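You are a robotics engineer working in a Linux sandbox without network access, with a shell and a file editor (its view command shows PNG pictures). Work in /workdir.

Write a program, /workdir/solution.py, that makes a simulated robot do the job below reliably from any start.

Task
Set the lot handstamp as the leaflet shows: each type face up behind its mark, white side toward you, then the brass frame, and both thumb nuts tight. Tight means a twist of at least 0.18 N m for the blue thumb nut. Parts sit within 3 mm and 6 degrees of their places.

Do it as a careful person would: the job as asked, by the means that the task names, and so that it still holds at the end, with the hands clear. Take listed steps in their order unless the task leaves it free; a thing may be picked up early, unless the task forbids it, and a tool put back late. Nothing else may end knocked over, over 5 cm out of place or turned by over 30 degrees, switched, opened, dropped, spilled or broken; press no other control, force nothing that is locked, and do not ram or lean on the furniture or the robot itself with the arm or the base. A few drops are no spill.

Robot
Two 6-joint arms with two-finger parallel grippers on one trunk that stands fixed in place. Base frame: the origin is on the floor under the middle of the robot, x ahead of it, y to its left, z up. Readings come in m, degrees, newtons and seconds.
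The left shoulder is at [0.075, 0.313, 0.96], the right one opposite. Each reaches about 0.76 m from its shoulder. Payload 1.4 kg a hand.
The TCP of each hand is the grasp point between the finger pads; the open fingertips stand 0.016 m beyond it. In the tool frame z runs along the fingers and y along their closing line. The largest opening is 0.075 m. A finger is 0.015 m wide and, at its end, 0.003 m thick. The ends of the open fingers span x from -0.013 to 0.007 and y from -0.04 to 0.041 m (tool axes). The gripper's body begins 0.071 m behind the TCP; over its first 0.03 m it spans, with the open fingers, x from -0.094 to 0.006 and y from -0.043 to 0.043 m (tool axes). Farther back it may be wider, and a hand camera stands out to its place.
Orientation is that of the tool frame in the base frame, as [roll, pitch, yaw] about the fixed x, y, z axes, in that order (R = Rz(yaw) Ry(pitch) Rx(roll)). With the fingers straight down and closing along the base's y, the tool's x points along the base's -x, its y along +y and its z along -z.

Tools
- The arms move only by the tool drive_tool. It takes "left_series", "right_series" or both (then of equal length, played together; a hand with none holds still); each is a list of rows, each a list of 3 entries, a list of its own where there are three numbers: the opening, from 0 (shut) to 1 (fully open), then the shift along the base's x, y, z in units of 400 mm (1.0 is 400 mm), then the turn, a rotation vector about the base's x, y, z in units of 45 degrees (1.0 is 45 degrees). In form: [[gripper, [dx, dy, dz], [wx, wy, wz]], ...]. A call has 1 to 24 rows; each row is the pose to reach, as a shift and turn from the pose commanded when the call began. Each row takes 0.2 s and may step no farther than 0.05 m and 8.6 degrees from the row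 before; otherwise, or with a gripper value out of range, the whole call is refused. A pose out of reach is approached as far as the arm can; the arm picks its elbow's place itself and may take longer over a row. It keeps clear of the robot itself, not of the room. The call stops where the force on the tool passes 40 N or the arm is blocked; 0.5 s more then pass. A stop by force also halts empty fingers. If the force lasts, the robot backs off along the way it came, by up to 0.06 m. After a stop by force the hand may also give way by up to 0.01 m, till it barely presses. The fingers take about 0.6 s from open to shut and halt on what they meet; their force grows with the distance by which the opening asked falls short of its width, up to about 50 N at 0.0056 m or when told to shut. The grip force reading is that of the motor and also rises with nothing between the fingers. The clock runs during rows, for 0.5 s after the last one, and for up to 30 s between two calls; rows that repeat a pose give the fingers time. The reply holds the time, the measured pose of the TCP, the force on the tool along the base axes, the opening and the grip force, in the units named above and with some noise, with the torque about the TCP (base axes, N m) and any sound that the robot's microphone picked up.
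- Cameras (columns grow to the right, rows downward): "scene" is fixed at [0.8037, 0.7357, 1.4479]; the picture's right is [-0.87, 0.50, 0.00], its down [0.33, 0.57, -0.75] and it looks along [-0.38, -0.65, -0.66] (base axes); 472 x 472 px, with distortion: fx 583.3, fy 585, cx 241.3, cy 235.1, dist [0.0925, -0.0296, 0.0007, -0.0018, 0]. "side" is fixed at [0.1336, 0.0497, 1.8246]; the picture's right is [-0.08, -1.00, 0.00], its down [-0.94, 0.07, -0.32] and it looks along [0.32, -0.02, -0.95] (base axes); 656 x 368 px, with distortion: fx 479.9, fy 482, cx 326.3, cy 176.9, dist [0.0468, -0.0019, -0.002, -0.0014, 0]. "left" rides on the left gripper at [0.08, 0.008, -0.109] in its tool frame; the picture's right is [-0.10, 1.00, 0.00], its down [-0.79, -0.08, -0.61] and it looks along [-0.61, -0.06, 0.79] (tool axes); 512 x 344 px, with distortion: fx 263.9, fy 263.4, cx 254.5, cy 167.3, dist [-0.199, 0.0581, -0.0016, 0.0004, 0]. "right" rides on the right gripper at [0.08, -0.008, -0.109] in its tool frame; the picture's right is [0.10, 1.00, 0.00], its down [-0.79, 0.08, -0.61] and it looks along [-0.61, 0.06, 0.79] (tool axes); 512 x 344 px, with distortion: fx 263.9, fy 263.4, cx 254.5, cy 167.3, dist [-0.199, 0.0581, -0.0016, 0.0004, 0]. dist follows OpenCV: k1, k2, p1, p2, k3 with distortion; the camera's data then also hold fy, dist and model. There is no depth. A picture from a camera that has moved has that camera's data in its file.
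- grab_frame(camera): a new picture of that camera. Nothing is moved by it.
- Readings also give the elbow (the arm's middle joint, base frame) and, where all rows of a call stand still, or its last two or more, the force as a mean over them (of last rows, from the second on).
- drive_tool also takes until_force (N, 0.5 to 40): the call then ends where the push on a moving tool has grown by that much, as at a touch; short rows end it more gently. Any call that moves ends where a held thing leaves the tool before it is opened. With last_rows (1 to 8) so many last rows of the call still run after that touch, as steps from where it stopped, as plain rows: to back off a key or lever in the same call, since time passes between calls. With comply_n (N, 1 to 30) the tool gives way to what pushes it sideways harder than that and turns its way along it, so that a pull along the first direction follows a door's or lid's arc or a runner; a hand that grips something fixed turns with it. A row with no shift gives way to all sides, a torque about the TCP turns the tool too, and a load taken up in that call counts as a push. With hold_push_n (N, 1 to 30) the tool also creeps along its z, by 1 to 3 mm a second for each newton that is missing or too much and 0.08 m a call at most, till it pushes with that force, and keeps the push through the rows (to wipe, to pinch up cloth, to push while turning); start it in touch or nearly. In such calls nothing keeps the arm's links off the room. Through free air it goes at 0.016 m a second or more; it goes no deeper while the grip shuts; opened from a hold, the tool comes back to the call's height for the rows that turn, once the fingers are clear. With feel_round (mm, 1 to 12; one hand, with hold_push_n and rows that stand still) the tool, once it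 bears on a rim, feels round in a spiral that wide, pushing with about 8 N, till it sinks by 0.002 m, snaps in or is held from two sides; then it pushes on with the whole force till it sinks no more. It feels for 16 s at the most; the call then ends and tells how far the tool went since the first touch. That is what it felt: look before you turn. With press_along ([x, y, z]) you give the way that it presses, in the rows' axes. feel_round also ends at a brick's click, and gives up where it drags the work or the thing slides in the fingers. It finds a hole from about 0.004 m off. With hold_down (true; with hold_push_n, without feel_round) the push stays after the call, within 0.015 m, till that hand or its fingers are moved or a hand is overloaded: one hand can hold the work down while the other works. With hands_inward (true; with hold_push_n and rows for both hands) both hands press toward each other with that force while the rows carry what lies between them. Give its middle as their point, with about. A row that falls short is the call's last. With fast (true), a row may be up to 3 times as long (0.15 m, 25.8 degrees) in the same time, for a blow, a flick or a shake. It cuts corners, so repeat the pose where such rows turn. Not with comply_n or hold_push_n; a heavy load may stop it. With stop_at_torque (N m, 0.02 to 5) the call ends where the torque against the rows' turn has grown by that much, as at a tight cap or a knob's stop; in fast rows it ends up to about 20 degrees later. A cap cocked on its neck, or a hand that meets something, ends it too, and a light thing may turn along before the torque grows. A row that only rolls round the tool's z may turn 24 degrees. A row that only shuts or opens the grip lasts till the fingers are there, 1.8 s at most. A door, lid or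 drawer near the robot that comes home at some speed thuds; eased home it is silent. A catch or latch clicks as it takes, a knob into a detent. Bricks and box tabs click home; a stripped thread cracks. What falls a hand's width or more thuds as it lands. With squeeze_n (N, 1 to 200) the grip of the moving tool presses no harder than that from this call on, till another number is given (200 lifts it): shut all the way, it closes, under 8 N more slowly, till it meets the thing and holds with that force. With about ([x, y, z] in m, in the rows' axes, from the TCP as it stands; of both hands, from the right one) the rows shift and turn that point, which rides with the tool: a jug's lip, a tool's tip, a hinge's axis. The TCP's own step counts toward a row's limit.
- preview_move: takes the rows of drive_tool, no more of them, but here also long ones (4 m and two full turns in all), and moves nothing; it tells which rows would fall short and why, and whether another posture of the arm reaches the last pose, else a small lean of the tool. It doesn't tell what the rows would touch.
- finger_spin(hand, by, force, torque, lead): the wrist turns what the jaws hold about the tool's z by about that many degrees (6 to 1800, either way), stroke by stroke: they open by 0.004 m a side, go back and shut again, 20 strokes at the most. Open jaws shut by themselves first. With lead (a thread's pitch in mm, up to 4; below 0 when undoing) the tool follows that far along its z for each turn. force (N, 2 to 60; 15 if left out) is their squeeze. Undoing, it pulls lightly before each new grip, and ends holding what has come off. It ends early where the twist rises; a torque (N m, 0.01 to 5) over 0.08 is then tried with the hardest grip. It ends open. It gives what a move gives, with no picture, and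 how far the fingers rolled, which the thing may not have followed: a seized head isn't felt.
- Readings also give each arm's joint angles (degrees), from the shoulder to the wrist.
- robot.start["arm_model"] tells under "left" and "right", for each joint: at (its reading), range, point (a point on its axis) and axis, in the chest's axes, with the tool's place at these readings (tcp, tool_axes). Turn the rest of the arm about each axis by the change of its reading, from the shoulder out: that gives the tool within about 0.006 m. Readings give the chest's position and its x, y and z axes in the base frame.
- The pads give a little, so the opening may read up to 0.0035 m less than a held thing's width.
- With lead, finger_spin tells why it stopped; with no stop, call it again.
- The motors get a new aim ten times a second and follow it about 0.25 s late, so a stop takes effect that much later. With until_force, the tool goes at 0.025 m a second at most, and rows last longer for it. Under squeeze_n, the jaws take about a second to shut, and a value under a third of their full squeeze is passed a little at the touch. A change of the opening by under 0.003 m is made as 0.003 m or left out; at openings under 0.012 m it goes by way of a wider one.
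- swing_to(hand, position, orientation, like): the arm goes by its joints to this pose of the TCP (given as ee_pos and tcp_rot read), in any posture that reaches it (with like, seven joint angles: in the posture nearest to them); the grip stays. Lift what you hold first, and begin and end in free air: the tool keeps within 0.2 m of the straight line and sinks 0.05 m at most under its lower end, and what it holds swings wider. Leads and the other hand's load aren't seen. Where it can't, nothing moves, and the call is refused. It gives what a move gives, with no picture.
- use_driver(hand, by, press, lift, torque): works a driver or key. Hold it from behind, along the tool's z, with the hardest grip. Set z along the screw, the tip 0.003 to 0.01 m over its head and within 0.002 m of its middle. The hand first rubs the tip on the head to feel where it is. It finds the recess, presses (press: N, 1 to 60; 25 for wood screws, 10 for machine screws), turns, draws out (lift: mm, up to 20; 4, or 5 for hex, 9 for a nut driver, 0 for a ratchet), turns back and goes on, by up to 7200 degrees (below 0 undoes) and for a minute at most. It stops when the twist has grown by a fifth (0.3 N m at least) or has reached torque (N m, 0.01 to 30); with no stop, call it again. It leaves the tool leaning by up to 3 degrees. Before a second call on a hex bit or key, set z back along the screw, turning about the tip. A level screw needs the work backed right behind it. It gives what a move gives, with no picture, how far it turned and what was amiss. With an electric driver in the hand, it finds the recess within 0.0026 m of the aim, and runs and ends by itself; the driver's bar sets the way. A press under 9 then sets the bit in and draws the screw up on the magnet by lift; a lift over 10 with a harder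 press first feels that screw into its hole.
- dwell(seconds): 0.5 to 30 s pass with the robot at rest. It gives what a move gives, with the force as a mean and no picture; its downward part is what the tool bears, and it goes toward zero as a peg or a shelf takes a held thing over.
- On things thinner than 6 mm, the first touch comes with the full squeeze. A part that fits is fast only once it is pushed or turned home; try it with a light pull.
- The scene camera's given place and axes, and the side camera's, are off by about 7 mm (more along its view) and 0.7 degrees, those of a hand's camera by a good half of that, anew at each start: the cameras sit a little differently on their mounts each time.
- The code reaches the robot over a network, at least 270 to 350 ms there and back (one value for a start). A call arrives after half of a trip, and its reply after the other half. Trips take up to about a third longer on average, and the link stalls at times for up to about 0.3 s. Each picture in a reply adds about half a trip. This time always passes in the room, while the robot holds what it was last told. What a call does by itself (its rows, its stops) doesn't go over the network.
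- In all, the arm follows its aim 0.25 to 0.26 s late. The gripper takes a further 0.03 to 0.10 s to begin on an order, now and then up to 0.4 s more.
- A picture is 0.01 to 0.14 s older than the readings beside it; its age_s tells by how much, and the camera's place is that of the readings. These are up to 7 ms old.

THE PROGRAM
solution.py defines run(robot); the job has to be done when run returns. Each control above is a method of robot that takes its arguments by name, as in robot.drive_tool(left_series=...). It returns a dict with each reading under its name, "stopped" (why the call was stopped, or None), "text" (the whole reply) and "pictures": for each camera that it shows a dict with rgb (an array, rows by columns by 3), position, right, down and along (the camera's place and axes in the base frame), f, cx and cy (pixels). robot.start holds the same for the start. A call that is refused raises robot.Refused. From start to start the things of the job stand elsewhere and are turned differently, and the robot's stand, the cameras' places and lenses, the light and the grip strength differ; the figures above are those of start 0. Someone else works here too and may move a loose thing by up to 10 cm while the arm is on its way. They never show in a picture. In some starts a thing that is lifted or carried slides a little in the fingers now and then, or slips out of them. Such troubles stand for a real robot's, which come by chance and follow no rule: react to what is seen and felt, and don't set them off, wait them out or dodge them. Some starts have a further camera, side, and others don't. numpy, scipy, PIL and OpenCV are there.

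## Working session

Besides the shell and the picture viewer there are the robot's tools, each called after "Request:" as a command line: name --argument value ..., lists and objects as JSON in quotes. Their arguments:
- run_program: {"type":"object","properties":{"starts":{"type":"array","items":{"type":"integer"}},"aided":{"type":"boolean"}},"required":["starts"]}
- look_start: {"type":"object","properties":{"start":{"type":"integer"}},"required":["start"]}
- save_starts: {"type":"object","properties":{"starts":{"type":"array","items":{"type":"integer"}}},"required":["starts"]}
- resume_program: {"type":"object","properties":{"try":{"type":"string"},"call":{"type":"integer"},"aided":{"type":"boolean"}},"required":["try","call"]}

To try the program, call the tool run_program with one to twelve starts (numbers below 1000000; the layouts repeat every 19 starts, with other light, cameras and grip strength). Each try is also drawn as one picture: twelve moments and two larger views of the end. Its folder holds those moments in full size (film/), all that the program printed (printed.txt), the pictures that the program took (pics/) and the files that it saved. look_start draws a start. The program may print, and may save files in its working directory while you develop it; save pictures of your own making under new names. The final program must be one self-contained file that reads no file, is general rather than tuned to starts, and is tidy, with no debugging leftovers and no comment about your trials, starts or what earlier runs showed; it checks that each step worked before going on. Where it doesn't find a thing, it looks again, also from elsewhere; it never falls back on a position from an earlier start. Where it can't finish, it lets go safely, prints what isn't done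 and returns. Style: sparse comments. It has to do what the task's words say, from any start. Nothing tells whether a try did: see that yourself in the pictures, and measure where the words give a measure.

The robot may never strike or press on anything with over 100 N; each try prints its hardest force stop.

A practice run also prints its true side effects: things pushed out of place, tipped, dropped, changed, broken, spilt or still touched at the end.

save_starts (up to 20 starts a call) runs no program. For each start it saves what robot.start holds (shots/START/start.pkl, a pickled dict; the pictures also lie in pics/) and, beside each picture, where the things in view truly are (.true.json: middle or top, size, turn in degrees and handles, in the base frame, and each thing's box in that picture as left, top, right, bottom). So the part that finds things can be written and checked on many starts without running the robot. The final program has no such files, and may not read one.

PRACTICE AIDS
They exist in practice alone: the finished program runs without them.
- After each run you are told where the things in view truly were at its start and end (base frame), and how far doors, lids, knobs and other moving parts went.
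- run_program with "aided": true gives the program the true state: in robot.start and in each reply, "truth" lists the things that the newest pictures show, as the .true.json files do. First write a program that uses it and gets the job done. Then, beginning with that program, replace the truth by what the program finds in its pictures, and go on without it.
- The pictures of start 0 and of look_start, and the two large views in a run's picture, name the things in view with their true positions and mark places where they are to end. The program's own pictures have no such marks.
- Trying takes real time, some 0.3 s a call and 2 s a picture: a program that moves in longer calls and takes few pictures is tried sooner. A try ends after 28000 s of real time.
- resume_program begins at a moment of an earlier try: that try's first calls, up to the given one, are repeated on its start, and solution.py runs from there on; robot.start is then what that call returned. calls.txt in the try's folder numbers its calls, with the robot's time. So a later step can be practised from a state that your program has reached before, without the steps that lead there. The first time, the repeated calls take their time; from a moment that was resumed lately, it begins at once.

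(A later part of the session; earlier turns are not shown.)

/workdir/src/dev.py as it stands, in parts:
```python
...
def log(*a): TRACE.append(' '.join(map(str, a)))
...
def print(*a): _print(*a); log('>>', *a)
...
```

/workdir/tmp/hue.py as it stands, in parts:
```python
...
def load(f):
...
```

```bash
cd /workdir && sed -n 1,300p src/g_job.py
```

```text
# ---------------------------------------------------------------- handling

RELAY_COST, DETOUR_COST = 6, 40
NO_WAY = np.inf, None, None, None
SQUEEZES = {'type': 20, 'nut': 25, 'frame': 200}
WEIGHTS = {'type': 0, 'nut': 0, 'frame': 4.4}
# A type enters the slot tipped forward by this many degrees.
TIP = 4


class Handler(Bench):
    """Takes parts, passes them on and sets them down."""

    def options(self, body, T, seating, most=10):
        """The cheapest ways to take a thing from a pose or to seat it there: (cost, arm, grip)."""
        grips = [g for g in grips_for(body.kind) if g.seats or not seating]
        obstacles, options = self.obstacles(body), []
        tools = T @ np.array([g.tool for g in grips])
        for arm in self.arms:
            costs = reach_costs(arm, tools)
            if seating and body.kind == 'type':
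                costs = np.maximum(costs, reach_costs(arm, nudged(T, np.r_[0, 0, 0, Y * TIP * DEG]) @ inv(T) @ tools))
            costs, ways = costs + [g.cost for g in grips] + self.whims(len(grips)), []
            for k in np.argsort(costs):
                if np.isinf(costs[k]) or len(ways) >= most and costs[k] > sorted(w[0] for w in ways)[most - 1]:
                    break
                ways.append((costs[k] + room_cost(arm, obstacles, tools[k], grips[k], seating), arm, grips[k]))
            options += sorted((w for w in ways if np.isfinite(w[0])), key=by_first)[:most]
        return sorted(options, key=by_first)

    def spots(self, body):
        """Free places where a thing can be set down, to be taken anew."""
        if body.kind == 'frame':
            spots = [yawed((x, y, TABLE), a) for x in (-125, -110) for y in range(-200, 201, 40) for a in (-10, 0, 10)]
        else:
            spots = [yawed((x, y, z), a) for x, z in ((-112, TABLE), (-56, 0)) for y in range(-120, 121, 40)
                     for a in range(0, 360 if body.kind == 'type' else 30, 30)]
        obstacles, outline = self.obstacles(body), body.outline[body.outline[:, 2] < 2] + 12 * Z
        return np.array([T for T in spots if obstacles.distance(carried(T, outline)).min() > 9])

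    def relay(self, body, takes, seats, spots, best=NO_WAY):
        """The best way by a spot, if it beats `best`. Where one spot won't do, it leads toward the middle."""
        obstacles = self.obstacles(body)
        if not takes or not len(spots):
            return best
        there = np.array([cost + reach_costs(arm, spots @ grip.down) for cost, arm, grip in takes])
        back = np.array([cost + reach_costs(arm, spots @ grip.tool) for cost, arm, grip in seats]
                        + [DETOUR_COST + np.abs(yaw_of(spots)) / 15 + np.abs(spots[:, 1, 3]) / 20])
        totals = RELAY_COST + there[:, None] + back + np.abs(spots[:, 1, 3]) / 200 + (spots[:, 2, 3] < 0) / 2
        totals += self.whims(len(spots))

        @functools.cache
        def room(arm, grip, spot, down):
            return room_cost(arm, obstacles, spots[spot] @ (grip.down if down else grip.tool), grip)

        for i, k, spot in zip(*np.unravel_index(np.argsort(totals, None), totals.shape)):
            if not totals[i, k, spot] < best[0] - 1:
                break
            cost = totals[i, k, spot] + room(*takes[i][1:], spot, True)
            if cost < best[0] and k < len(seats):
                cost += room(*seats[k][1:], spot, False)
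            best = min(best, (cost, *takes[i][1:], spots[spot]), key=by_first)
        return best

    def by_spot(self, body, takes, seats=(), best=NO_WAY):
        """Like `relay`; a fallen type that can't be stood up at once is laid down where it can."""
        spots = self.spots(body)
        best = self.relay(body, takes, seats, spots, best)
        if best is not NO_WAY or body.kind != 'type' or body.standing_type or not len(spots):
            return best
        attitude = max(body.attitudes(), key=lambda T: T[2, :3] @ body.T[2, :3])
        rightings = [(reach_costs(arm, spots @ grip.down).min(), arm, grip) for arm in self.arms
                     for grip in grips_for('type') if not grip.seats and (attitude @ grip.tool)[2, 2] < -0.6]
        takes = [(cost, arm, Grip(grip.tool, grip.width, 0)) for cost, arm, grip in takes]
        return self.relay(body, takes, rightings, spots @ attitude)

    def plan(self, body, goal):
        """The cost and the first move of the best way to a goal: arm, grip, and a spot if it goes by one."""
        obstacles, poses = self.obstacles(body), body.poses_alike()
        seats, best, chosen = self.options(body, goal, True, 40), NO_WAY, body.T
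        for seat_cost, arm, grip in seats:
            if seat_cost > min(best[0], 12):
                break
            for cost, T in zip(seat_cost + reach_costs(arm, poses @ grip.tool), poses):
                if cost < best[0] and (cost := cost + room_cost(arm, obstacles, T @ grip.tool, grip)) < best[0]:
                    best, chosen = (cost, arm, grip, None), T
        if seats and best[0] > RELAY_COST + seats[0][0]:
            takes = self.options(body, body.T, False, 10 if body.T[2, 2] > 0.9 else 40)
            best = self.by_spot(body, takes, seats[:10], best)
        if best[3] is None:
            body.T = chosen
        return best

    def pick(self, arm, body, grip):
        self.use(arm)
        self.travel(arm, shifted(body.T @ grip.tool, Z * 45), grip.opening)
        share = 0
        for height, within in ((21, 2), (0, 1.2)):
            self.take_stock(arm)
            share = max(share - 0.1, self.found.get(body, (0, 0))[1])
            if body not in self.bodies or height == 0 and share < 0.4:
                body.sure = False
                raise Trouble('the %s is not where it was' % body.name)
            if np.isinf(room_cost(arm, self.obstacles(body), body.T @ grip.tool, grip)):
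                raise Trouble('no room for the fingers at the ' + body.name)
            arm.settle(shifted(body.T @ grip.tool, Z * height), within)
        arm.set_opening(0, may_stop=True, squeeze_n=SQUEEZES[body.kind])
        if not -4.5 < arm.opening - grip.width < 2.5:
            arm.set_opening(grip.opening)
            self.forget(body)
            raise Trouble('missed the ' + body.name)

        def between_pads(tool):
            return nudged(inv(grip.tool), gap(inv(tool) @ body.T, inv(grip.tool)) * (1, 0, 1, 0, 1, 0))

        body.T = nudged(body.T, gap(arm.tool @ between_pads(arm.tool), body.T) * (1, 1, 0, 0, 0, 1))
        body.doubt = spread((1, 1, 0.2), (0.7, 0.7, 1.5))
        with contextlib.suppress(Unseen):
            self.look(arm)
        arm.taken = arm.anchor = arm.grip = between_pads(arm.tool)
        arm.held, body.holder, arm.way, arm.burden = body, arm, grip, WEIGHTS[body.kind]
        arm.slide(shifted(arm.tool, Z * 45))
        self.look(arm)

    def put(self, arm, spot):
        body = arm.held

        def resting():
            tool = spot @ arm.way.down @ inv(arm.grip @ arm.way.tool)
            lowest = np.vstack([carried(arm.grip, body.outline), finger_points(arm.opening, [17], 5)])
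            return shifted(tool, Z * (carried(spot, body.outline)[:, 2].min() - carried(tool, lowest)[:, 2].min()))

        self.travel(arm, shifted(resting(), Z * 35))
        self.take_stock(arm)
        arm.slide(shifted(resting(), Z * 5))
        arm.slide(shifted(resting(), -Z), 3)
        self.release(arm, 14)
        body.T = nudged(spot, gap(body.T, spot) * (1, 1, 0, 0, 0, 1))
        body.doubt = spread((2, 2, 0.3), (0.5, 0.5, 3))
        body.sure = body.name != UNREAD
        arm.slide(shifted(arm.tool, Z * 45))
        self.take_stock(arm)

    @staticmethod
    def release(arm, extra):
        if arm.burden:
            arm.unload()
        arm.held.holder = None
        arm.held = None
        arm.set_opening(arm.opening + extra)

    def fetch(self, name, goal):
        """Gets a part into a hand that can seat it at its goal."""
        for _ in range(5):
            body = self.find(name, goal[:3, 3])
            _, arm, grip, spot = self.plan(body, goal)
            if arm is None:
                body.sure = False
                break
            self.pick(arm, body, grip)
            if spot is None:
                return arm
            self.put(arm, spot)
        raise Trouble('no way to take the ' + name)

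    def set_aside(self, arm):
        _, _, grip, spot = self.by_spot(arm.held, [(0, arm, arm.way)])
        if spot is None:
            raise Trouble('nowhere to put the ' + arm.held.name)
        arm.way = grip
        self.put(arm, spot)

    def move_aside(self, body):
        _, arm, grip, spot = self.by_spot(body, self.options(body, body.T, False, 40))
        if arm is None:
            raise Trouble('no way to take the ' + body.name)
        self.pick(arm, body, grip)
        self.put(arm, spot)

    def clear_hand(self):
        """Brings the working hand up and empty."""
        arm = self.active or self.arms[0]
        arm.aim_anew()
        if arm.held:
            arm.set_opening(0, 3, may_stop=True)
            if arm.opening < arm.way.width - 6:
                self.forget(arm.held)
                arm.held, arm.burden = None, 0
        if not arm.held and arm.asked == 0:
            arm.set_opening(arm.opening + 12)
        if arm.tool[2, 3] < 90 and not arm.slide(shifted(arm.tool, Z * 40), may_stop=True):
            arm.slide(shifted(arm.tool, (-25, 0, 25)), may_stop=True)
        if arm.held:
            with contextlib.suppress(Unseen):
                self.look(arm)
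            self.set_aside(arm)

    def persist(self, step, *arguments, tries=8):
        """Repeats a step till it works."""
        for attempt in range(tries):
            self.whim = attempt
            try:
                if attempt:
                    self.clear_hand()
                return step(*arguments)
            except Exception as trouble:
                print('Trouble:', trouble)
                if attempt == tries - 1:
                    raise

    def work(self, arm, poses, pace):
        """Takes the held thing through some poses that may lie beyond what it touches."""
        tools = [arm.tool] + [T @ inv(arm.grip) for T in poses]
        paces = np.broadcast_to(pace, len(poses))
        arm.follow(np.vstack([arm.line(a, b, p, False) for a, b, p in zip(tools, tools[1:], paces)]))

    def ease_down(self, arm, goal, ledges):
        """Works the held thing down to its goal on the block, past the ledges that it may land on."""
        def at(x, y, z):
            return self.block.T @ goal @ pose((x, y, z)) @ inv(arm.grip)

        def off():
            return (inv(self.block.T @ goal) @ arm.held.T)[:3, 3]

        def passes(top, below):
            arm.tremble([at(0, 0, z) for z in np.linspace(off()[2], top - 2, int(abs(off()[2] - top)) + 2)],
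                        strength=0.8, fade=4)
            centre, rows = np.zeros(2), np.arange(18)
            for radius in (0, 1.3, 2.2, 3, 1.7):
                if off()[2] < below:
                    break
                angles = rows * 0.5 + self.rng.uniform(0, 2 * np.pi)
                ring = radius * np.interp(rows, (0, 3, 15, 17), (0, 1, 1, 0)) * [np.cos(angles), np.sin(angles)]
                push = np.minimum(rows / 3, 1) * (2 + 0.3 * arm.burden)
                arm.tremble([at(*xy, top - 2) for xy in centre + ring.T], -push[:, None] * Z, 0.8, 5)
                centre = np.clip(centre - 0.6 * off()[:2], -3, 3)
            return off()[2] < below

        hover = ledges[0][0] + 7
        self.travel(arm, at(0, 0, hover + 16))
        self.look(arm)
        for _ in range(6):
            for _ in range(2):
                arm.poise(at(0, 0, hover), tries=2)
                self.look(arm)
            if all(passes(*ledge) for ledge in ledges):
                self.look(arm)
                if off()[2] < ledges[-1][1] + 1:
                    return
            arm.tremble([at(0, 0, z) for z in np.linspace(off()[2], hover + 2, 12)], strength=0.7, fade=4)
        raise Trouble('the %s would not go on' % arm.held.name)


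# --------------------------------------------------------------------- job

NUT_OPENING, THREAD = 42, 1.0
# Twists in N m that count as tight, stroke by stroke; they allow for the friction in the readings.
TWISTS = 0.45, 0.45, 0.4, 0.36, 0.33
NUT_SEAT = BLOCK_TOP + FRAME_THICK


class Job(Handler):
    def __init__(self, robot):
        super().__init__(robot)
        self.side, self.line, self.frame, self.nuts, self.tight = 1, [], None, {}, set()
        self.inspected = False

    def slot_place(self, count, side):
        """The pose of a type in a row that is packed from the slot's end toward -side."""
        return self.block.T @ pose((0, side * ((count + 0.5) * TYPE_WIDTH - SLOT_END), SLOT_FLOOR))

    def choose_side(self):
        """Chooses the end of the slot to begin at."""
        types, costs = {glyph: self.find('type ' + glyph) for glyph in LINE}, {}
        for side in (1, -1):
            poses, costs[side] = {body: body.T for body in types.values()}, 0
            for count, glyph in enumerate(LINE[::side]):
                costs[side] += min(self.plan(types[glyph], self.slot_place(count, side))[0], 100)
                types[glyph].T = self.slot_place(count, side)
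            for body, T in poses.items():
                body.T = T
        self.side = min(costs, key=costs.get)

    def seat_type(self):
        """Sets the next type down along its neighbour."""
        count, side = len(self.line), self.side

        def at(x, y, z, tip=TIP):
            return self.slot_place(count, side) @ pose((x, side * y, z), turn(Y * tip * DEG))

        def off():
            return (inv(at(0, 0, 0, 0)) @ body.T)[:3, 3] * (1, side, 1)

        arm = self.fetch('type ' + LINE[::side][count], at(0, 0, 0, 0))
        body, last = arm.held, count == len(LINE) - 1
        self.travel(arm, at(-2, 5, 44) @ inv(arm.grip))
        self.look(arm)
        for more in range(5):
```

```bash
cd /workdir && sed -n 300,600p src/g_job.py
```

```text
        for more in range(5):
            arm.settle(at(-2, 4, 17) @ inv(arm.grip), 1.5, 2)
            self.look(arm)
            along, press = (-0.5 - more if count else 5), -2 - more
            self.work(arm, [at(-2.5, along, 14), at(-2.5, along, 6), at(6 + more, along, 5), at(2, -1, press)], (3, 3, 2, 3))
            if off()[2] < 6.5:
                self.work(arm, [at(1, -1, press, 0), at(0, -5, press - 1, 0)], (4, 2))
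                self.look(arm)
                if off()[2] < 2.5 and abs(off()[1]) < 2.5:
                    break
        else:
            raise Trouble('the %s would not go into the slot' % body.name)
        if last:
            self.work(arm, [at(0, 8, -2, 0)], 2)
        self.release(arm, 9)
        body.T = at(0, np.clip(off()[1], 0, 3 if last else 1), 0, 0)
        body.doubt, body.seated = spread((0.2, 0.7, 0.1), 0.4), True
        self.line.append(body)
        arm.slide(shifted(arm.tool, Z * 40))

    def add_type(self):
        if self.whim:
            self.check_line()
        if len(self.line) < len(LINE):
            self.clear_block('type ' + LINE[::self.side][len(self.line)])
            self.seat_type()
            self.look(self.active)
            if self.offset(self.line[-1]) is None:
                self.check_line()

    def offset(self, body):
        """How far along the slot the last picture shows a type from its mark; None unless it sits right."""
        mark = self.block.T @ pose((0, (LINE.index(body.name[-1]) - 3.5) * PITCH, SLOT_FLOOR))
        face = Face(self.view, body.T[:3, 3] + FACE * Z)
        _, fit, T = face.best(face.like(body.name, mark, 20))
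        off = gap(inv(mark) @ T, pose())
        if fit > 0.7 and face.lead(body.name, mark) > -0.03 and abs(off[0]) < 1.8 and abs(off[1]) < 4.5:
            body.T = mark @ pose(off[1] * Y)
            return off[1]

    def offsets(self, types):
        """The offsets of some seated types, from as many views from the front as it takes."""
        offsets = [None] * len(types)
        for whim in (0, 4, 8):
            unread = [body for body, offset in zip(types, offsets) if offset is None]
            if unread:
                self.look(self.view_from(np.mean([b.middle for b in unread], 0) + 12 * Z, 50, facing=0, whim=whim))
                offsets = [self.offset(body) if offset is None else offset for body, offset in zip(types, offsets)]
        return offsets

    def check_line(self):
        """Reads the line; from the first type on that doesn't sit right, its types count as loose again."""
        offsets, wrong = self.offsets(self.line), []
        while None in offsets:
            body = self.line.pop()
            body.seated, body.sure = False, True
            if offsets.pop() is None:
                wrong.append(body.name)
                self.forget(body)
        for name in wrong:
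            print('Trouble: the %s does not sit right' % name)
            self.find(name)

    def clear_block(self, wanted):
        """Moves what lies loose on the block away, unless it is just the part wanted next."""
        strays = [body for body in self.loose() if (np.abs(body.middle[:2]) < (30, 115)).all()]
        if [body.name for body in strays] != [wanted]:
            for body in sorted(strays, key=lambda b: -self.side * b.middle[1]):
                self.move_aside(body)

    def set_line(self):
        self.persist(self.choose_side)
        for _ in range(3 * len(LINE)):
            self.persist(self.add_type)
            if len(self.line) == len(LINE):
                self.persist(self.check_line)
            if len(self.line) == len(LINE):
                return
        raise Trouble('the line does not read right')

    def lay_frame(self):
        goal = pose(Z * BLOCK_TOP)
        self.clear_block(FRAME)
        arm = self.fetch(FRAME, self.block.T @ goal)
        frame = arm.held
        self.ease_down(arm, goal, [(24.5, 21), (18, 14.5), (0, 4)])
        self.release(arm, 10)
        frame.T, frame.doubt, frame.seated = self.block.T @ goal, spread((0.7, 0.7, 1), (0.5, 0.5, 0.4)), True
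        self.frame, self.block.doubt = frame, spread((1, 1, 0.05), (0.02, 0.02, 0.4))
        for body in self.line:
            body.doubt = spread((0.7, 1.5, 0.1), 0.4)
        arm.slide(shifted(arm.tool, Z * 45))

    def set_frame(self):
        if self.frame is None:
            self.lay_frame()
        frame = self.frame
        for whim in (0, 4, 8):
            self.look(self.view_from(frame.middle, 80, whim=whim) if whim else self.active)
            off = carried(inv(self.block.T) @ frame.T, frame.outline) - frame.outline - BLOCK_TOP * Z
            if self.found.get(frame, (0, 0))[1] > 0.55 and np.abs(off).max() < 2.5:
                return
        self.frame = None
        self.forget(frame)
        raise Trouble('the frame does not lie flat on the block')

    def spread_line(self):
        """Shares the slot's play out, so that no type is left far from its mark."""
        for _ in range(4):
            offsets = self.offsets(self.line)
            if None in offsets:
                raise Trouble('the line does not read right')
            worst = max(offsets, key=abs)
            if abs(worst) < 2:
                return
            body = sorted(self.line, key=lambda b: worst * b.T[1, 3])[2]
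            obstacles, grips = self.obstacles(*self.line), [g for g in grips_for('type') if g.seats]
            tools = shifted(body.T, 2 * Z) @ np.array([g.tool for g in grips])
            cost, arm, tool = min(((cost + grip.cost + room_cost(arm, obstacles, tool, grip), arm, tool) for arm in self.arms
                                   for cost, grip, tool in zip(reach_costs(arm, tools), grips, tools)), key=by_first)
            if np.isinf(cost):
                raise Trouble('no way to shift the types')
            self.use(arm)
            self.travel(arm, shifted(tool, Z * 30), 30)
            self.look(arm)
            arm.settle(tool, 1.2)
            arm.set_opening(0, squeeze_n=10)
            arm.slide(shifted(arm.tool, -8 * np.sign(worst) * Y), 2, may_stop=True)
            arm.set_opening(26)
            arm.slide(shifted(arm.tool, Z * 35))
        raise Trouble('a type stays too far from its mark')

    def start_nut(self, stud):
        goal = pose((0, stud, STUD_TOP))
        arm = self.fetch(NUT, shifted(self.block.T @ goal, -4 * Z))
        nut = arm.held
        self.ease_down(arm, goal, [(0, -2.6)])
        self.release(arm, 16)
        nut.T, nut.doubt, nut.seated = shifted(self.block.T @ goal, Z * -3.8), spread((0.7, 0.7, 1), 0.3), True
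        self.nuts[stud] = nut
        arm.slide(shifted(arm.tool, Z * 30))

    def strokes_for(self, centre):
        """The arm, tilt and yaws of the longest stroke that can be made round a stud."""
        obstacles = self.obstacles(self.block, self.frame, *self.nuts.values())
        yaws, best = np.arange(-180, 181, 10), (0, None)
        for arm, tilt in itertools.product(self.arms, (0, 10, 20, 30, 40, -10, -20, -30)):
            tools = pose(centre) @ np.array([nut_grip(yaw, tilt) for yaw in yaws])
            good = reach_costs(arm, tools) < 2.5
            good[good] = clearance(arm, obstacles, tools[good], NUT_OPENING) > 2
            for run in (list(run) for ok, run in itertools.groupby(yaws, dict(zip(yaws, good)).get) if ok):
                run = run[max(len(run) - 18, 0) // 2:][:18]
                merit = run[-1] - run[0] - abs(tilt) / 2 + 15 * (arm is self.active)
                if len(run) > 2:
                    best = max(best, (merit, arm, tilt, run[-1], run[0]), key=by_first)
        if best[1] is None:
            raise Trouble('no room to turn a nut')
        return best[1:]

    def fit_nut(self, stud):
        """Starts a nut on a stud, runs it down with light strokes and tightens it."""
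        def seat():
            return carried(self.block.T, np.array([[0, stud, NUT_SEAT]]))[0]

        def at(yaw):
            return pose(np.r_[seat()[:2], nut.T[2, 3]]) @ nut_grip(yaw, tilt)

        def sweep(begin, end):
            return arm.joints_for(np.array([at(yaw) for yaw in np.linspace(begin, end, abs(end - begin) // 7 + 2)]))[0]

        def twist():
            return arm.reply[arm.side + '_wrist_torque'][2]

        def give_up(why):
            self.forget(self.nuts.pop(stud))
            raise Trouble('the nut ' + why)

        def gauge():
            for _ in range(3):
                nut.doubt = spread((0.5, 0.5, 1), 0.2)
                self.look(arm)
                sight, miss = unit(nut.T[:3, 3] + NUT_THICK * Z - self.view.place), seat() - nut.T[:3, 3]
                if self.found.get(nut, (0, 0))[1] > 0.45 and norm(miss[:2]) < 5:
                    nut.T = shifted(nut.T, sight * (miss[:2] @ sight[:2]) / (sight[:2] @ sight[:2] + 0.03))
                    return nut.T[2, 3] - seat()[2]
            give_up('is not on its stud')

        def stroke():
            """A light stroke: how far it went, and whether the nut held it back."""
            arm.set_opening(0, 1, may_stop=True, squeeze_n=10)
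            whole = arm.follow(sweep(first, last), may_stop=True, stop_at_torque=0.1)
            if whole:
                idle.append(twist())
            end = min(range(first, last - 1, -2), key=lambda yaw: norm(gap(arm.tool, at(yaw))[3:]))
            arm.set_opening(NUT_OPENING, 1)
            nut.T = shifted(nut.T, -Z * np.clip(nut.T[2, 3] - seat()[2], 0, (first - end) / 360 * THREAD))
            arm.follow(sweep(end, first))
            return first - end, not whole or idle[-1] > np.median(idle) + 0.1

        def hard_stroke():
            """A short stroke with the hardest grip; gives the twist that the nut bore."""
            arm.set_opening(0, 1, may_stop=True, squeeze_n=200)
            felt = [0]
            for yaw in range(first - 3, max(last, first - 36) - 1, -3):
                arm.send(np.tile(arm.aim_for(at(yaw)), (2, 1)), 0, may_stop=True)
                felt.append(twist() - np.median(idle))
                if felt[-1] > TWISTS[0] or arm.opening < 22 or norm(gap(arm.tool, at(yaw))[:2]) > 5:
                    break
            arm.set_opening(NUT_OPENING, 1)
            arm.follow(sweep(yaw, first))
            return max(felt)

        def tighten():
            for enough in TWISTS:
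                felt = hard_stroke()
                if felt > enough or felt < 0.15:
                    break
            return felt > enough

        if stud not in self.nuts:
            self.start_nut(stud)
        nut = self.nuts[stud]
        arm, tilt, first, last = self.strokes_for(seat())
        self.use(arm)
        self.travel(arm, shifted(at(first), Z * 30), NUT_OPENING)
        gauge()
        arm.settle(at(first), 1.2)
        idle, turned, gauged = [0], 0, [(0, gauge())]
        while turned < 12 * 360:
            angle, snug = stroke()
            turned += max(angle, 30)
            if snug or turned > gauged[-1][0] + 330:
                gauged.append((turned, gauge()))
                height = gauged[-1][1]
                stalled = [turned - then for then, was in gauged if was < height + 0.5][0]
                if height < 2.2 + 0.3 * self.whim and (snug or stalled > 330) and tighten():
                    self.tight.add(stud)
                    arm.slide(shifted(arm.tool, Z * 35))
                    return
                if height > 4 and stalled > 900:
                    give_up('does not take the thread')
        raise Trouble('the nut does not get tight')

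    def inspect(self):
        """A last look at the line between the nuts."""
        if any(offset is None or abs(offset) > 3 for offset in self.offsets(self.line)):
            raise Trouble('the line does not read right')
        self.inspected = True

    def do(self):
        self.persist(self.survey, tries=1)
        self.set_line()
        self.persist(self.set_frame)
        self.persist(self.spread_line, tries=3)
        for stud in (STUD_Y, -STUD_Y):
            self.persist(self.fit_nut, stud)
        self.persist(self.inspect, tries=3)

    def leave(self):
        arm = self.active
        if arm:
                self.persist(self.clear_hand)
            if arm.held:
                arm.slide(shifted(arm.tool, -Z * arm.tool[2, 3]), may_stop=True, until_force=6)
                self.release(arm, 14)
            self.persist(self.park, arm)

    def undone(self):
        missing = ['type ' + glyph for glyph in LINE[::self.side][len(self.line):]]
        missing += [FRAME] * (self.frame is None) + ['a tight thumb nut'] * (2 - len(self.tight))
        return missing or ['the last check'] * (not self.inspected)


def run(robot):
    job = Job(robot)
    for stage in (job.do, job.leave):
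        try:
            stage()
        except Exception as trouble:
            print('Stopped:', trouble)
    print('Not done: ' + ', '.join(job.undone()) if job.undone() else 'The handstamp is set.')
```

```bash
cd /workdir && cat src/dev.py; cat tmp/lg.py; cat tmp/fake.py; ls runs | tail -12
```

```text
# ---- development harness
import pickle, time, sys, traceback, io
np.set_printoptions(precision=1, suppress=True, linewidth=170)
NAMES = {'letter l': 'L', 'letter o': 'O', 'letter t': 'T', 'letter e': 'E', 'letter f': 'F', 'figure one': '1', 'figure two': '2', 'figure three': '3', 'figure four': '4', 'figure five': '5', 'figure seven': '7', 'figure nine': '9'}
def s6(g): return '[%.1f %.1f %.1f | %.1f %.1f %.1f]' % (*g[:3], *(g[3:] / DEG))
def sp(T): return s6(gap(T, pose()))
TRACE = []
def log(*a): TRACE.append(' '.join(map(str, a)))
_print = print
def print(*a): _print(*a); log('>>', *a)
class Proxy:
    def __init__(s, r): s.r = r; s.n = 0; s.start = r.start; s.Refused = r.Refused; s.log = []; s.last = r.start
    def __getattr__(s, k):
        f = getattr(s.r, k)
        def g(**kw):
            s.n += 1; out = f(**kw); s.last = out
            s.log.append((k, kw, {a: b for a, b in out.items() if a != 'pictures'}))
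            if out.get('stopped'): log('   STOP', out['stopped'])
            for l in out.get('text', '').split('\n'):
                if 'sound' in l or 'thud' in l or 'click' in l or 'crack' in l: log('   SOUND', l)
            return out
        return g
def resume(robot, f):
    class U(pickle.Unpickler):
        def find_class(s, m, n): return globals()[n] if n in globals() and isinstance(globals()[n], type) else super().find_class(m, n)
    j, Dev.n = U(open('/workdir/runs/' + f, 'rb')).load(); j.robot = robot
    for a in j.arms: a.robot = robot
    return j
def fz(a): return 'F%s M%s o%.1f f%.0f' % (a.reply[a.side + '_contact_force'], a.reply[a.side + '_wrist_torque'], a.opening, a.reply[a.side + '_finger_force'])
def gs(g):
    R = g.tool[:3, :3]; return 'y%d t%d c%.1f' % (round(np.degrees(np.arctan2(-R[0, 1], R[1, 1]))), round(np.degrees(np.arccos(-R[2, 2]))), g.cost)
def short(x):
    if isinstance(x, Arm): return x.side
    if isinstance(x, Body): return x.name + sp(x.T)
    if isinstance(x, Grip): return gs(x)
    if isinstance(x, np.ndarray): return sp(x) if x.shape == (4, 4) else str(x)
    if isinstance(x, (list, tuple)): return '(' + ' '.join(map(short, x)) + ')' if len(x) < 9 else '...'
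    if isinstance(x, float): return '%.1f' % x
    return str(x)
def origin(start):
    things = start['truth']; things = things['things'] if isinstance(things, dict) else things
    c = np.array([t['centre'][:2] for t in things if t['name'].endswith('type')]) * 1000
    best = max(((x, y) for x in (428, 478, 528) for y in range(-100, 101, 50)), key=lambda o: (norm(c[:, None] - o - RACK_PLACES, axis=-1) < 3).sum())
    return np.array((*best, 722.))
class Dev(Job):
    n = 0; org = None
    def look(self, arm):
        before = arm.tool; self.edges = None; g0 = arm.anchor
        pre = dict(marks=self.block.print_edges, bodies=[(b.name, b.T.copy(), b.doubt.copy(), b.holder is not None, b.seated) for b in self.bodies], tool=before, doubt=arm.camera_doubt(), mount=arm.mount, opening=arm.opening, side=arm.side, tint=arm.tint, grip=arm.grip, reading=arm.reading)
        try: super().look(arm); ok = True
        except Unseen: ok = False
        v = self.view; Dev.n += 1
        im = cv2.resize((255 * (v.rgb[:, :, ::-1] / 255) ** .7).astype(np.uint8), None, fx=2, fy=2, interpolation=cv2.INTER_CUBIC)
        if self.edges is not None and len(self.edges):
            e = self.edges; o, w, p, r = e.measure(v, np.array([b.T for b in e.bodies]), 2)
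            for u, good in zip(v.project(p), abs(o) < 1): cv2.circle(im, tuple((((u + .5) * 2 - .5) * 16).astype(int)), 8, (0, 255, 0) if good else (255, 0, 255), -1, cv2.LINE_AA, 4)
        cv2.imwrite('k%03d.jpg' % Dev.n, im[::-1, ::-1], [cv2.IMWRITE_JPEG_QUALITY, 85])
        pre.update(pic=dict(rgb=v.rgb, f=v.focal[0], fy=v.focal[1], cx=v.centre[0], cy=v.centre[1], dist=v.dist), T=v.T, after=[b.T.copy() for b in self.bodies], truth=self.robot.last.get('truth'))
        pickle.dump(pre, open('k%03d.pkl' % Dev.n, 'wb'))
        slid = gap(pose(-10 * Z) @ arm.anchor @ inv(pose(-10 * Z) @ g0), pose()) if arm.held else None
        tr = ''; things = self.robot.last.get('truth') or []
        if isinstance(things, dict): things = things.get('things', [])
        if things and self.org is None: self.org = origin(self.robot.start)
        if things and arm.held:
            b = arm.held; pts = carried(b.T, b.outline); mid = carried(b.T, ((b.outline.min(0) + b.outline.max(0)) / 2)[None])[0]
            c = [t for t in things if t['name'].split()[-1] == b.kind]
            if c:
                t = min(c, key=lambda t: norm(np.array(t['centre']) * 1000 - self.org - mid))
                tr = ' TRUE%s y%.0f t%.0f/%.0f' % (np.array(t['centre']) * 1000 - self.org - mid, (t['yaw'] + 90 - yaw_of(b.T) + 90) % 180 - 90, t.get('tilt', -1), np.degrees(np.arccos(min(b.T[2, 2], 1))))
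        log('    k%03d %s t%.0f %.2f%s' % (Dev.n, arm.side[0], arm.reply['clock'], self.share, '' if ok else ' FAILED'), s6(gap(arm.tool, before)), ' '.join('%s:%d/%d' % (b.name.split()[-1], 100 * f[1], f[0]) for b, f in self.found.items() if b.kind != 'fixed' and norm(b.T[:3, 3] - arm.tool[:3, 3]) < 90 or b is self.block),
            ('held ' + sp(arm.held.T) + (' SLID ' + s6(slid) if norm(slid[:3]) > 1.5 or norm(slid[3:]) > 3 * DEG else '')) if arm.held else '', tr)
        if not ok: raise Unseen('unseen')
    def take_stock(self, arm, *a):
        before = list(self.bodies); super().take_stock(arm, *a)
        gone = [b for b in before if b not in self.bodies and (b.name != UNREAD or not b.standing_type)]; new = [b for b in self.bodies if b not in before]
        if gone or new: log('   stock', *['-' + short(b) for b in gone], *['+' + short(b) + '!' * int(b.sure) for b in new])
    def work(self, arm, *a):
        super().work(arm, *a); log('     work', sp(inv(self.block.T) @ arm.held.T), fz(arm))
    def ck(self, name):
        r = self.robot; self.robot = None; v = self.view; self.view = self.edges = None
        for a in self.arms: a.robot = None; a.reply = {k: x for k, x in a.reply.items() if k != 'pictures'}
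        pickle.dump((self, Dev.n), open(name + '.ck', 'wb')); self.robot = r; self.view = v
        for a in self.arms: a.robot = r
        log('checkpoint', name, 'call', r.n)
    def persist(self, step, *a, **k):
        self.ck('c%d' % self.robot.n); t = time.process_time()
        def wrapped(*b):
            try: return step(*b)
            except Trouble: raise
            except Exception: print(traceback.format_exc()); raise
        try: return super().persist(wrapped, *a, **k)
        finally: log('done', step.__name__, 'clock %.0f cpu %.0f' % (max(a.reply['clock'] for a in self.arms), time.process_time() - t)); open('trace.txt', 'w').write('\n'.join(TRACE))
def traced(cls, name, show=False):
    f = getattr(cls, name)
    @functools.wraps(f)
    def g(self, *a, **k):
        if not show: log(' ', name, *map(short, a))
        out = f(self, *a, **k)
        if show: log(' ', name, *map(short, a), '->', short(out))
        return out
    setattr(Dev, name, g)
for _n in ('pick', 'put', 'view_from', 'clear_hand', 'move_aside', 'check_line'): traced(Job, _n)
for _n in ('offset', 'strokes_for'): traced(Job, _n, True)
_tremble, _send = Arm.tremble, Arm.send
def tremble(self, tools, forces=(0, 0, 0), *a, **k):
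    out = _tremble(self, tools, forces, *a, **k)
    if self.held and len(tools) > 2: log('     tremble', 'push' if np.any(forces) else '', sp(self.held.T), fz(self))
    return out
def send(self, aims, openings, may_stop=False, **k):
    out = _send(self, aims, openings, may_stop, **k)
    if may_stop: log('     send', len(aims), sp(self.tool @ inv(pose(axes=DOWN))), fz(self))
    return out
Arm.tremble, Arm.send = tremble, send
def run(robot):
    p = Proxy(robot)
    try: main(p)
    except Exception: print(traceback.format_exc())
    open('trace.txt', 'w').write('\n'.join(TRACE))
    pickle.dump(p.log, open('log.pkl', 'wb'))
def finish(job, stage):
    for stage in (stage, job.leave):
        try: stage()
        except (Trouble, job.robot.Refused) as trouble: print('Stopped:', trouble)
    print('Not done: ' + ', '.join(job.undone()) if job.undone() else 'The handstamp is set.')
def main(robot):
    job = Dev(robot); finish(job, job.do)
import types as _t
_m = sys.modules['devmod'] = _t.ModuleType('devmod')
for _k, _v in list(globals().items()):
    if isinstance(_v, type) and _v.__module__ == __name__: _v.__module__ = 'devmod'; setattr(_m, _k, _v)
import pickle,sys,numpy as np
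np.set_printoptions(precision=1,suppress=True,linewidth=200)
L=pickle.load(open(sys.argv[1]+'/log.pkl','rb')); t0,t1=float(sys.argv[2]),float(sys.argv[3]); s=sys.argv[4]
for i,(k,kw,o) in enumerate(L):
    if 'clock' in o and t0<=o['clock']<=t1:
        rows=kw.get(s+'_series')
        print(i+1,k,len(rows) if rows else '', (np.array(rows[-1][1])*400) if rows else '', 't%.1f'%o['clock'],np.array(o[s+'_ee_pos'])*1000,np.array(o[s+'_tcp_rot']),o[s+'_joint angles'],o[s+'_contact_force'],(o['stopped'] or '')[:60])
import sys,pickle,json,glob,time; sys.path.insert(0,'/workdir')
import numpy as np
exec(open('/workdir/core.py').read()+open('/workdir/src/dev.py').read())
ORG={0:(528,100),1:(528,-100),2:(428,-50),3:(528,100),4:(428,-50),5:(428,-100),6:(428,-100),7:(428,-100),8:(478,50),9:(428,-50),10:(428,0),11:(528,-100),12:(528,0),13:(528,50),14:(528,50),15:(478,0),16:(528,100),17:(478,50),18:(478,50)}
FRAME_PLACE=(115,-213,12)
class Fake:
    Refused=Exception
    def __init__(s,n): s.start=pickle.load(open(f'/workdir/shots/{n}/start.pkl','rb'))
def job(n):
    j=Job(Fake(n))
    for a in j.arms: a.base=pose(-np.array((*ORG[n%19],722.)))
    return j
print=_print
045_start125
046_start111
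046_start125
047_start125
048_start126
048_start127
048_start128
048_start130
048_start133
048_start134
048_start136
048_start144
```

```bash
cd /workdir && cut -c1-190 runs/048_start126/trace.txt | grep -n -B6 -A1 "Trouble\|TROUBLE" | head -150
```

```text
96-  view_from [-120 -290   15] 90
97-    k047 r t272 0.77 [1.1 -0.3 0.6 | 0.1 -0.2 -0.2] block:71/203  
98-  view_from [-120  290   15] 90
99-    k048 l t281 0.76 [-0.2 -2.1 0.9 | -0.1 0.0 -0.1] block:73/33  
100-  view_from [ 120 -290   15] 90
101-    k049 r t290 0.58 [-0.5 -1.2 -1.1 | 0.0 -0.0 -0.1] block:42/215  
102:>> Trouble: the type 4 was not found
103-  clear_hand
--
157-  view_from [-120 -290   15] 90
158-    k076 r t470 0.77 [0.6 -1.2 0.1 | 0.0 -0.1 -0.2] block:60/79  
159-  view_from [-120  290   15] 90
160-    k077 l t478 0.73 [0.1 -0.5 0.9 | 0.2 0.1 0.3] block:80/69  
161-  view_from [ 120 -290   15] 90
162-    k078 r t487 0.94 [-0.8 1.1 -0.7 | 0.1 0.1 0.2]   
163:>> Trouble: the type 4 was not found
164-  clear_hand
--
194-    k093 l t577 0.67 [1.9 -0.7 0.1 | -0.3 -0.2 -0.3] block:78/211 3:82/79 held [-110.3 -0.6 21.7 | -0.4 -0.2 -30.5]  TRUE[-1.7  0.5  0.5] y0 t1/0
195-   stock -type ?[-38.8 124.2 25.4 | 65.2 82.4 -59.0]
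196-    k094 l t585 0.70 [0.9 1.2 -0.2 | 0.1 -0.1 0.1] block:83/264 3:67/143  
197-  pick left type 3[-110.4 0.7 -12.1 | -0.1 0.1 -29.6] y90 t40 c3.3
198-    k095 l t591 0.89 [-1.0 -1.0 0.4 | 0.4 -0.2 -0.1] block:93/298 3:87/74  
199-    k096 l t596 0.89 [-0.7 -0.1 0.1 | 0.0 0.0 -0.1] block:91/280 3:96/74  
200:>> Trouble: something holds the left hand back
201-  clear_hand
202-     send 3 [-107.4 3.3 90.1 | -21.6 38.3 58.1] F[0.9, -0.9, -0.4] M[0.0, 0.02, 0.01] o30.4 f0
203-  check_line
204-  pick left type 3[-111.7 0.7 -12.1 | -0.3 0.3 -29.7] y90 t40 c4.3
205-    k097 l t602 0.91 [0.7 1.6 -0.7 | 0.1 0.1 0.3] block:93/294 3:90/70  
206-    k098 l t605 0.88 [0.0 0.2 0.4 | -0.0 -0.1 0.0] block:90/273 3:94/81  
207:>> Trouble: something holds the left hand back
208-  clear_hand
209-     send 3 [-117.9 0.6 76.2 | -19.7 39.0 58.4] F[-0.9, 1.2, -1.2] M[-0.03, -0.02, 0.0] o30.4 f0
210-  check_line
211-  pick left type 3[-111.8 0.7 -12.0 | -0.5 0.2 -29.6] y90 t40 c3.3
212-    k099 l t611 0.90 [-0.7 -1.3 -0.5 | -0.0 -0.1 -0.1] block:95/294 3:84/74  
213-    k100 l t616 0.90 [-0.6 0.2 0.3 | 0.0 0.0 -0.1] block:89/280 3:92/79  
214:>> Trouble: something holds the left hand back
215-  clear_hand
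216-     send 3 [-110.6 5.2 85.9 | -20.3 38.3 58.6] F[1.2, -0.2, -1.0] M[-0.02, -0.01, -0.03] o30.4 f0
217-  check_line
218-  pick left type 3[-112.0 0.8 -12.0 | -0.5 0.2 -29.7] y90 t40 c3.3
219-    k101 l t623 0.89 [0.7 0.5 0.2 | -0.0 -0.1 0.1] block:91/296 3:84/74  
220-    k102 l t628 0.89 [-0.0 1.2 -0.0 | -0.0 0.1 0.1] block:91/281 3:93/71  
221:>> Trouble: something holds the left hand back
222-  clear_hand
223-     send 3 [-110.5 5.8 87.2 | -20.4 38.0 58.2] F[-0.7, 0.5, -0.8] M[0.01, -0.01, 0.01] o30.4 f0
224-  check_line
225-  pick left type 3[-112.0 0.8 -12.0 | -0.5 0.1 -29.9] y90 t40 c3.3
226-    k103 l t634 0.92 [0.5 0.4 -0.5 | -0.0 -0.1 0.1] block:93/296 3:91/70  
227-    k104 l t639 0.90 [0.2 0.3 0.1 | -0.0 -0.0 0.0] block:90/278 3:94/74  
228:>> Trouble: something holds the left hand back
229-  clear_hand
230-     send 3 [-108.0 6.2 87.0 | -20.4 37.8 58.1] F[-0.2, -0.1, 0.2] M[0.0, -0.05, 0.0] o30.4 f0
231-  check_line
232-  pick left type 3[-112.0 0.8 -12.0 | -0.5 0.1 -29.8] y90 t40 c3.3
233-    k105 l t646 0.91 [0.4 0.6 0.0 | -0.0 -0.0 0.1] block:92/296 3:89/73  
234-    k106 l t651 0.89 [-0.4 -0.4 -0.0 | -0.0 0.1 -0.0] block:92/277 3:93/73  
235:>> Trouble: something holds the left hand back
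236-  clear_hand
237-     send 3 [-109.8 5.5 86.8 | -20.1 38.3 58.1] F[-0.6, 0.1, -1.2] M[-0.03, -0.02, 0.0] o30.4 f0
238-  check_line
239-  pick left type 3[-112.0 0.9 -12.0 | -0.5 0.1 -29.8] y90 t40 c3.3
240-    k107 l t657 0.90 [0.5 0.5 -0.2 | -0.0 -0.1 0.1] block:93/296 3:90/72  
241-    k108 l t662 0.89 [-0.5 0.1 0.0 | -0.0 0.1 -0.1] block:92/281 3:89/77  
242:>> Trouble: something holds the left hand back
243-  clear_hand
244-     send 3 [-109.4 6.7 85.0 | -20.4 37.7 58.3] F[-0.7, 0.7, -0.9] M[-0.02, 0.01, 0.0] o30.4 f0
245-  check_line
246-  pick left type 3[-112.0 0.9 -12.1 | -0.5 0.1 -29.8] y90 t40 c3.6
247-    k109 l t669 0.91 [0.6 0.3 -0.0 | -0.1 0.0 0.2] block:91/294 3:88/72  
248-    k110 l t672 0.87 [-0.9 -1.3 -0.2 | -0.1 -0.1 -0.2] block:91/275 3:89/87  
249:>> Trouble: something holds the left hand back
250-done add_type clock 674 cpu 15
```

```bash
cd /workdir && python tmp/lg.py runs/048_start126 585 606 left; python - <<'E'
import pickle
L=pickle.load(open('runs/048_start126/log.pkl','rb'))
for k,kw,o in L:
    if 596<=o.get('clock',0)<=599 and k=='drive_tool': print(o['text'][:900]); print()
s=pickle.load(open('shots/12/start.pkl','rb'))
print(s['arm_model']['left']['range'])
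E
```

```text
230 drive_tool 21 [ 2.2  2.6 -8.5] t590.8 [423.1   8.  787.4] [ 175.8  -40.1 -118.4] [21.6, 65.8, 0.0, 63.8, 61.5, 51.0, 77.7] [-1.6, 1.1, 0.8] 
232 drive_tool 3 [  2.1   0.  -24.3] t593.3 [424.4   8.5 768. ] [ 176.   -40.9 -118.7] [21.3, 68.9, 0.0, 62.6, 59.8, 50.3, 77.1] [-2.0, 0.3, 1.6] 
233 drive_tool 2 [-4.5  1.5 -2.5] t594.5 [424.3   8.7 768.1] [ 176.   -40.9 -118.5] [21.3, 68.8, 0.0, 62.9, 59.7, 50.3, 77.2] [0.7, -0.3, 4.6] 
234 drive_tool 2 [-0.4 -0.1 -0.6] t595.7 [424.2   8.8 768.1] [ 176.   -40.9 -118.5] [21.3, 68.8, 0.0, 62.9, 59.7, 50.2, 77.2] [-0.2, -0.4, 3.6] 
236 drive_tool 3 [  5.3  -1.6 -17.7] t597.9 [425.9   7.2 770.7] [ 175.4  -42.4 -117.6] [21.1, 69.7, 0.0, 61.3, 61.0, 48.8, 77.1] [-4.7, 2.9, 10.0] 
237 swing_to   t599.0 [425.1   6.9 772.2] [ 175.   -42.6 -117.3] [21.1, 69.7, 0.0, 61.3, 61.4, 48.6, 77.1] [0.1, -1.6, 0.8] 
238 drive_tool 3 [ 2.5 -0.6 48.8] t600.4 [426.4   6.7 811.3] [ 175.4  -42.6 -117.6] [21.1, 64.9, 0.0, 61.2, 65.9, 48.6, 77.1] [0.9, -0.9, -0.4] 
239 drive_tool 4 [-10.3  -0.6 -39.9] t602.2 [421.2   4.5 786.2] [ 176.1  -41.  -118.6] [21.8, 66.1, 0.0, 64.1, 60.7, 50.0, 77.8] [2.1, -0.3, -0.7] 
241 drive_tool 3 [  3.7  -3.7 -18.8] t604.7 [421.4   4.1 766.5] [ 176.4  -41.1 -119. ] [21.9, 68.6, 0.0, 63.7, 58.4, 50.0, 77.6] [-1.5, 0.3, 1.6] 
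clock: 597.9
left_ee_pos: [0.4259, 0.0072, 0.7707]
left_tcp_rot: [175.4, -42.4, -117.6]
left_contact_force: [-4.7, 2.9, 10.0]
left_wrist_torque: [0.79, -0.74, 0.51]
left_opening: 0.0299
left_finger_force: 0.1
left_joint angles: [21.1, 69.7, 0.0, 61.3, 61.0, 48.8, 77.1]
left_elbow: [0.3099, 0.2042, 1.0521]
right_ee_pos: [0.2296, -0.4771, 0.9511]
right_tcp_rot: [179.2, 1.2, -179.8]
right_contact_force: [-0.5, -0.6, -0.6]
right_wrist_torque: [-0.04, 0.01, 0.0]
right_opening: 0.0751
right_finger_force: 0.0
right_joint angles: [-40.5, 1.2, 0.0, 109.8, 68.6, 88.6, -40.7]
right_elbow: [0.0791, -0.3171, 1.2239]
left joints allow a turn about the tool's z of: [200.0, -40.0]
chest position: [-0.0002, 0.0, 0.9599]
chest axes: [[1.0, 0.0, 0.0003], [0.0, 1.0, 0.0], [-0.0003, 0.0, 1.0]]

[[-148.0, 173.0], [-88.0, 118.0], [0.0, 0.0], [2.0, 175.0], [-88.0, 88.0], [2.0, 178.0], [-118.0, 118.0]]
```

```bash
cd /workdir && sed -n 1,95p runs/048_start126/trace.txt | cut -c1-260
```

```text
checkpoint c0 call 0
  view_from [-14.  209.   34.7] 150 (left)
    k001 l t10 0.74 [-5.5 -1.9 9.3 | -2.1 -4.0 1.7] block:86/270  
  view_from [-14.  239.   34.7] 70 (left)
    k002 l t14 0.87 [-0.2 -2.3 0.5 | 0.0 0.4 -0.2] block:91/186  
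    k003 l t14 0.80 [0.1 0.0 0.2 | 0.0 0.0 0.0] block:91/186  
   stock +type E[-44.8 261.0 -0.0 | -0.1 0.0 0.5]! +type 2[-44.9 216.8 -0.0 | -0.0 0.0 -0.0]! +type 9[-45.2 305.3 -0.0 | -0.0 -0.0 1.4]! +type 3[17.4 261.4 -0.0 | 0.0 0.0 -0.6] +type L[-44.8 172.7 -0.0 | 0.1 0.0 -1.0]! +type 5[17.0 305.4 -0.0 | -0.0 0.0 2.5] +
  view_from [ -45.  -209.    34.7] 150 (right)
    k004 r t26 0.78 [-2.9 1.7 3.7 | -1.3 -0.8 -0.4] block:86/262  
  view_from [ -45.  -239.    34.7] 70 (right)
    k005 r t30 0.81 [0.7 1.4 -0.1 | 0.0 0.1 0.2] block:88/280  
    k006 r t30 0.84 [-0.1 -0.1 -0.0 | -0.0 0.0 -0.0] block:88/280  
   stock +type O[-44.8 -305.5 -0.0 | 0.0 -0.0 -0.5]! +type F[-45.0 -173.2 -0.0 | -0.0 -0.0 0.3]! +type 1[-44.9 -217.2 -0.0 | -0.0 -0.0 0.3]! +type T[-44.8 -261.4 -0.0 | -0.0 0.0 0.3]! +thumb nut[24.9 -265.3 -0.0 | 0.0 -0.0 -45.4]! +thumb nut[24.7 -195.3 -0.0 |
  view_from [ 114.9 -213.5   15.9] 110
    k007 r t35 0.95 [-1.7 -1.4 -2.7 | 0.0 0.4 -0.1] block:100/63  
  view_from [ 0.  0. 25.] 60
    k008 r t39 0.85 [0.0 -1.8 -1.5 | -0.3 -0.1 -0.1] block:91/358  
    k009 r t39 0.87 [-0.0 0.0 -0.0 | 0.0 -0.0 0.0] block:92/356  
done survey clock 39 cpu 6
checkpoint c23 call 23
  view_from [ 17.2 173.6  18.7] 55
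    k010 l t50 0.77 [-1.2 2.3 -3.0 | 0.1 0.1 0.2] block:91/287 L:72/139 4:79/84  
  view_from [ 17.5 173.1  18.7] 55
    k011 l t53 0.87 [-0.1 0.4 -0.5 | 0.1 -0.0 0.0] block:89/296 L:82/175 4:82/101  
  view_from [ 17.5 173.1  18.7] 55
    k012 l t57 0.87 [-0.2 0.0 -0.1 | -0.0 -0.0 0.0] block:91/300 L:80/179 4:83/103  
  view_from [ 17.5 217.4  18.7] 55
    k013 l t61 0.85 [-1.4 -1.4 0.3 | 0.1 0.1 -0.1] block:92/185 2:79/199 7:84/80  
  view_from [ 17.6 217.2  18.7] 55
    k014 l t65 0.85 [-0.1 -0.5 0.0 | 0.0 0.0 -0.1] block:88/178 2:80/157 7:83/102  
  view_from [ 17.6 217.2  18.7] 55
    k015 l t69 0.86 [0.0 1.7 0.5 | -0.0 -0.0 0.2] block:93/226  
  view_from [ 17.5 261.6  18.6] 55
    k016 l t72 0.82 [-1.0 -0.4 0.5 | 0.0 0.0 -0.1] block:84/78 E:78/203 3:70/109  
  view_from [ 17.5 261.6  18.6] 55
    k017 l t76 0.79 [-0.5 0.3 -0.2 | -0.2 0.1 0.0] block:94/35 E:72/126 3:68/92  
  view_from [ 17.5 261.6  18.6] 55
    k018 l t80 0.83 [-0.2 -0.6 0.1 | 0.1 0.1 -0.1] block:95/73 E:81/196 3:68/105  
  view_from [ 17.4 305.9  18.6] 55
    k019 l t84 0.85 [-0.6 -1.1 0.0 | -0.2 0.1 -0.2]   
  view_from [ 17.4 305.9  18.6] 55
    k020 l t88 0.79 [-0.1 -0.3 -0.0 | -0.1 0.0 -0.1]   
  view_from [ 17.3 305.8  18.6] 55
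    k021 l t91 0.78 [0.3 1.1 -0.2 | 0.0 -0.0 0.1]   
  view_from [-10   0  15] 90
    k022 l t96 0.85 [4.0 1.0 -1.6 | -0.1 -0.2 0.1] block:89/421  
  view_from [-120    0   15] 90
    k023 l t100 0.78 [0.5 -1.2 -0.7 | 0.0 0.0 0.0] block:79/348  
  view_from [ -10 -145   15] 90
    k024 r t110 0.86 [0.1 0.4 0.4 | 0.1 0.1 0.0] block:80/454  
  view_from [-10 145  15] 90
    k025 l t121 0.82 [0.2 -0.6 0.2 | 0.1 -0.2 0.1] block:79/453  
  view_from [-120 -145   15] 90
    k026 r t132 0.75 [0.6 1.1 -0.5 | -0.0 0.1 -0.1] block:64/235  
  view_from [-120  145   15] 90
    k027 r t137 0.75 [1.2 -2.5 -0.4 | -0.2 -0.2 0.2] block:82/234  
  view_from [ 120 -160   15] 90
    k028 r t142 0.91 [-1.2 2.5 0.2 | 0.1 0.0 0.3] block:98/118  
  view_from [ -10 -290   15] 90
    k029 r t146 0.83 [0.1 0.8 -0.4 | 0.1 -0.2 0.0] block:83/173  
  view_from [-10 290  15] 90
    k030 l t156 0.78 [-2.6 2.3 0.8 | -0.1 0.1 -0.1] block:67/319  
  view_from [-120 -290   15] 90
    k031 r t166 0.77 [0.5 -1.0 1.0 | 0.1 -0.1 -0.3] block:75/261  
  view_from [-120  290   15] 90
    k032 l t173 0.70 [1.2 -1.1 0.7 | -0.1 -0.1 0.2] block:71/257  
  view_from [ 120 -290   15] 90
    k033 r t182 0.80 [0.0 -0.8 -0.4 | 0.0 -0.1 -0.2]   
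  view_from [-10   0  15] 90
    k034 r t187 0.87 [-0.1 -0.9 -1.0 | -0.4 0.1 0.1] block:89/376  
  view_from [-120    0   15] 90
    k035 r t190 0.79 [0.9 -0.8 -0.8 | -0.2 -0.0 0.1] block:87/316  
  view_from [ -10 -145   15] 90
    k036 r t194 0.84 [-1.7 3.2 -0.2 | 0.2 0.1 0.3] block:84/373  
  view_from [-10 145  15] 90
    k037 l t205 0.77 [0.7 1.2 -0.5 | 0.1 -0.0 -0.1] block:75/258  
  view_from [-120 -145   15] 90
    k038 r t215 0.77 [1.1 -1.9 1.8 | 0.1 -0.2 -0.3] block:67/239  
  view_from [-120  145   15] 90
    k039 l t224 0.82 [0.0 -2.0 -0.2 | -0.1 -0.0 -0.0] block:82/314  
    k040 l t224 0.80 [0.0 -0.1 0.1 | 0.0 -0.0 -0.0] block:83/307  
   stock +type ?[-44.8 116.0 25.5 | 53.2 86.7 -49.8]
  view_from [-37.1  99.1  23.2] 55
    k041 l t229 0.82 [0.1 0.9 -0.5 | -0.1 0.0 0.0] block:84/336 ?:43/31  
  view_from [-37.1  99.1  23.2] 55
    k042 l t233 0.80 [-0.0 0.4 -0.5 | -0.0 0.0 -0.1] block:86/329 ?:41/55  
  view_from [-37.1  99.1  23.2] 55
    k043 l t237 0.81 [-0.4 -1.3 -0.5 | 0.1 -0.0 -0.1] block:79/297 ?:44/33  
  view_from [ 120 -160   15] 90
    k044 r t249 0.89 [-0.1 0.2 -0.4 | 0.1 -0.0 0.0] block:94/279  
  view_from [ -10 -290   15] 90
    k045 r t254 0.80 [-0.7 2.9 0.2 | 0.1 0.3 0.2] block:78/317  
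  view_from [-10 290  15] 90
    k046 l t263 0.68 [-1.1 2.6 0.4 | 0.0 0.1 0.2] block:65/290  
   stock -type ?[-44.8 116.0 25.5 | 53.2 86.7 -49.8]
```

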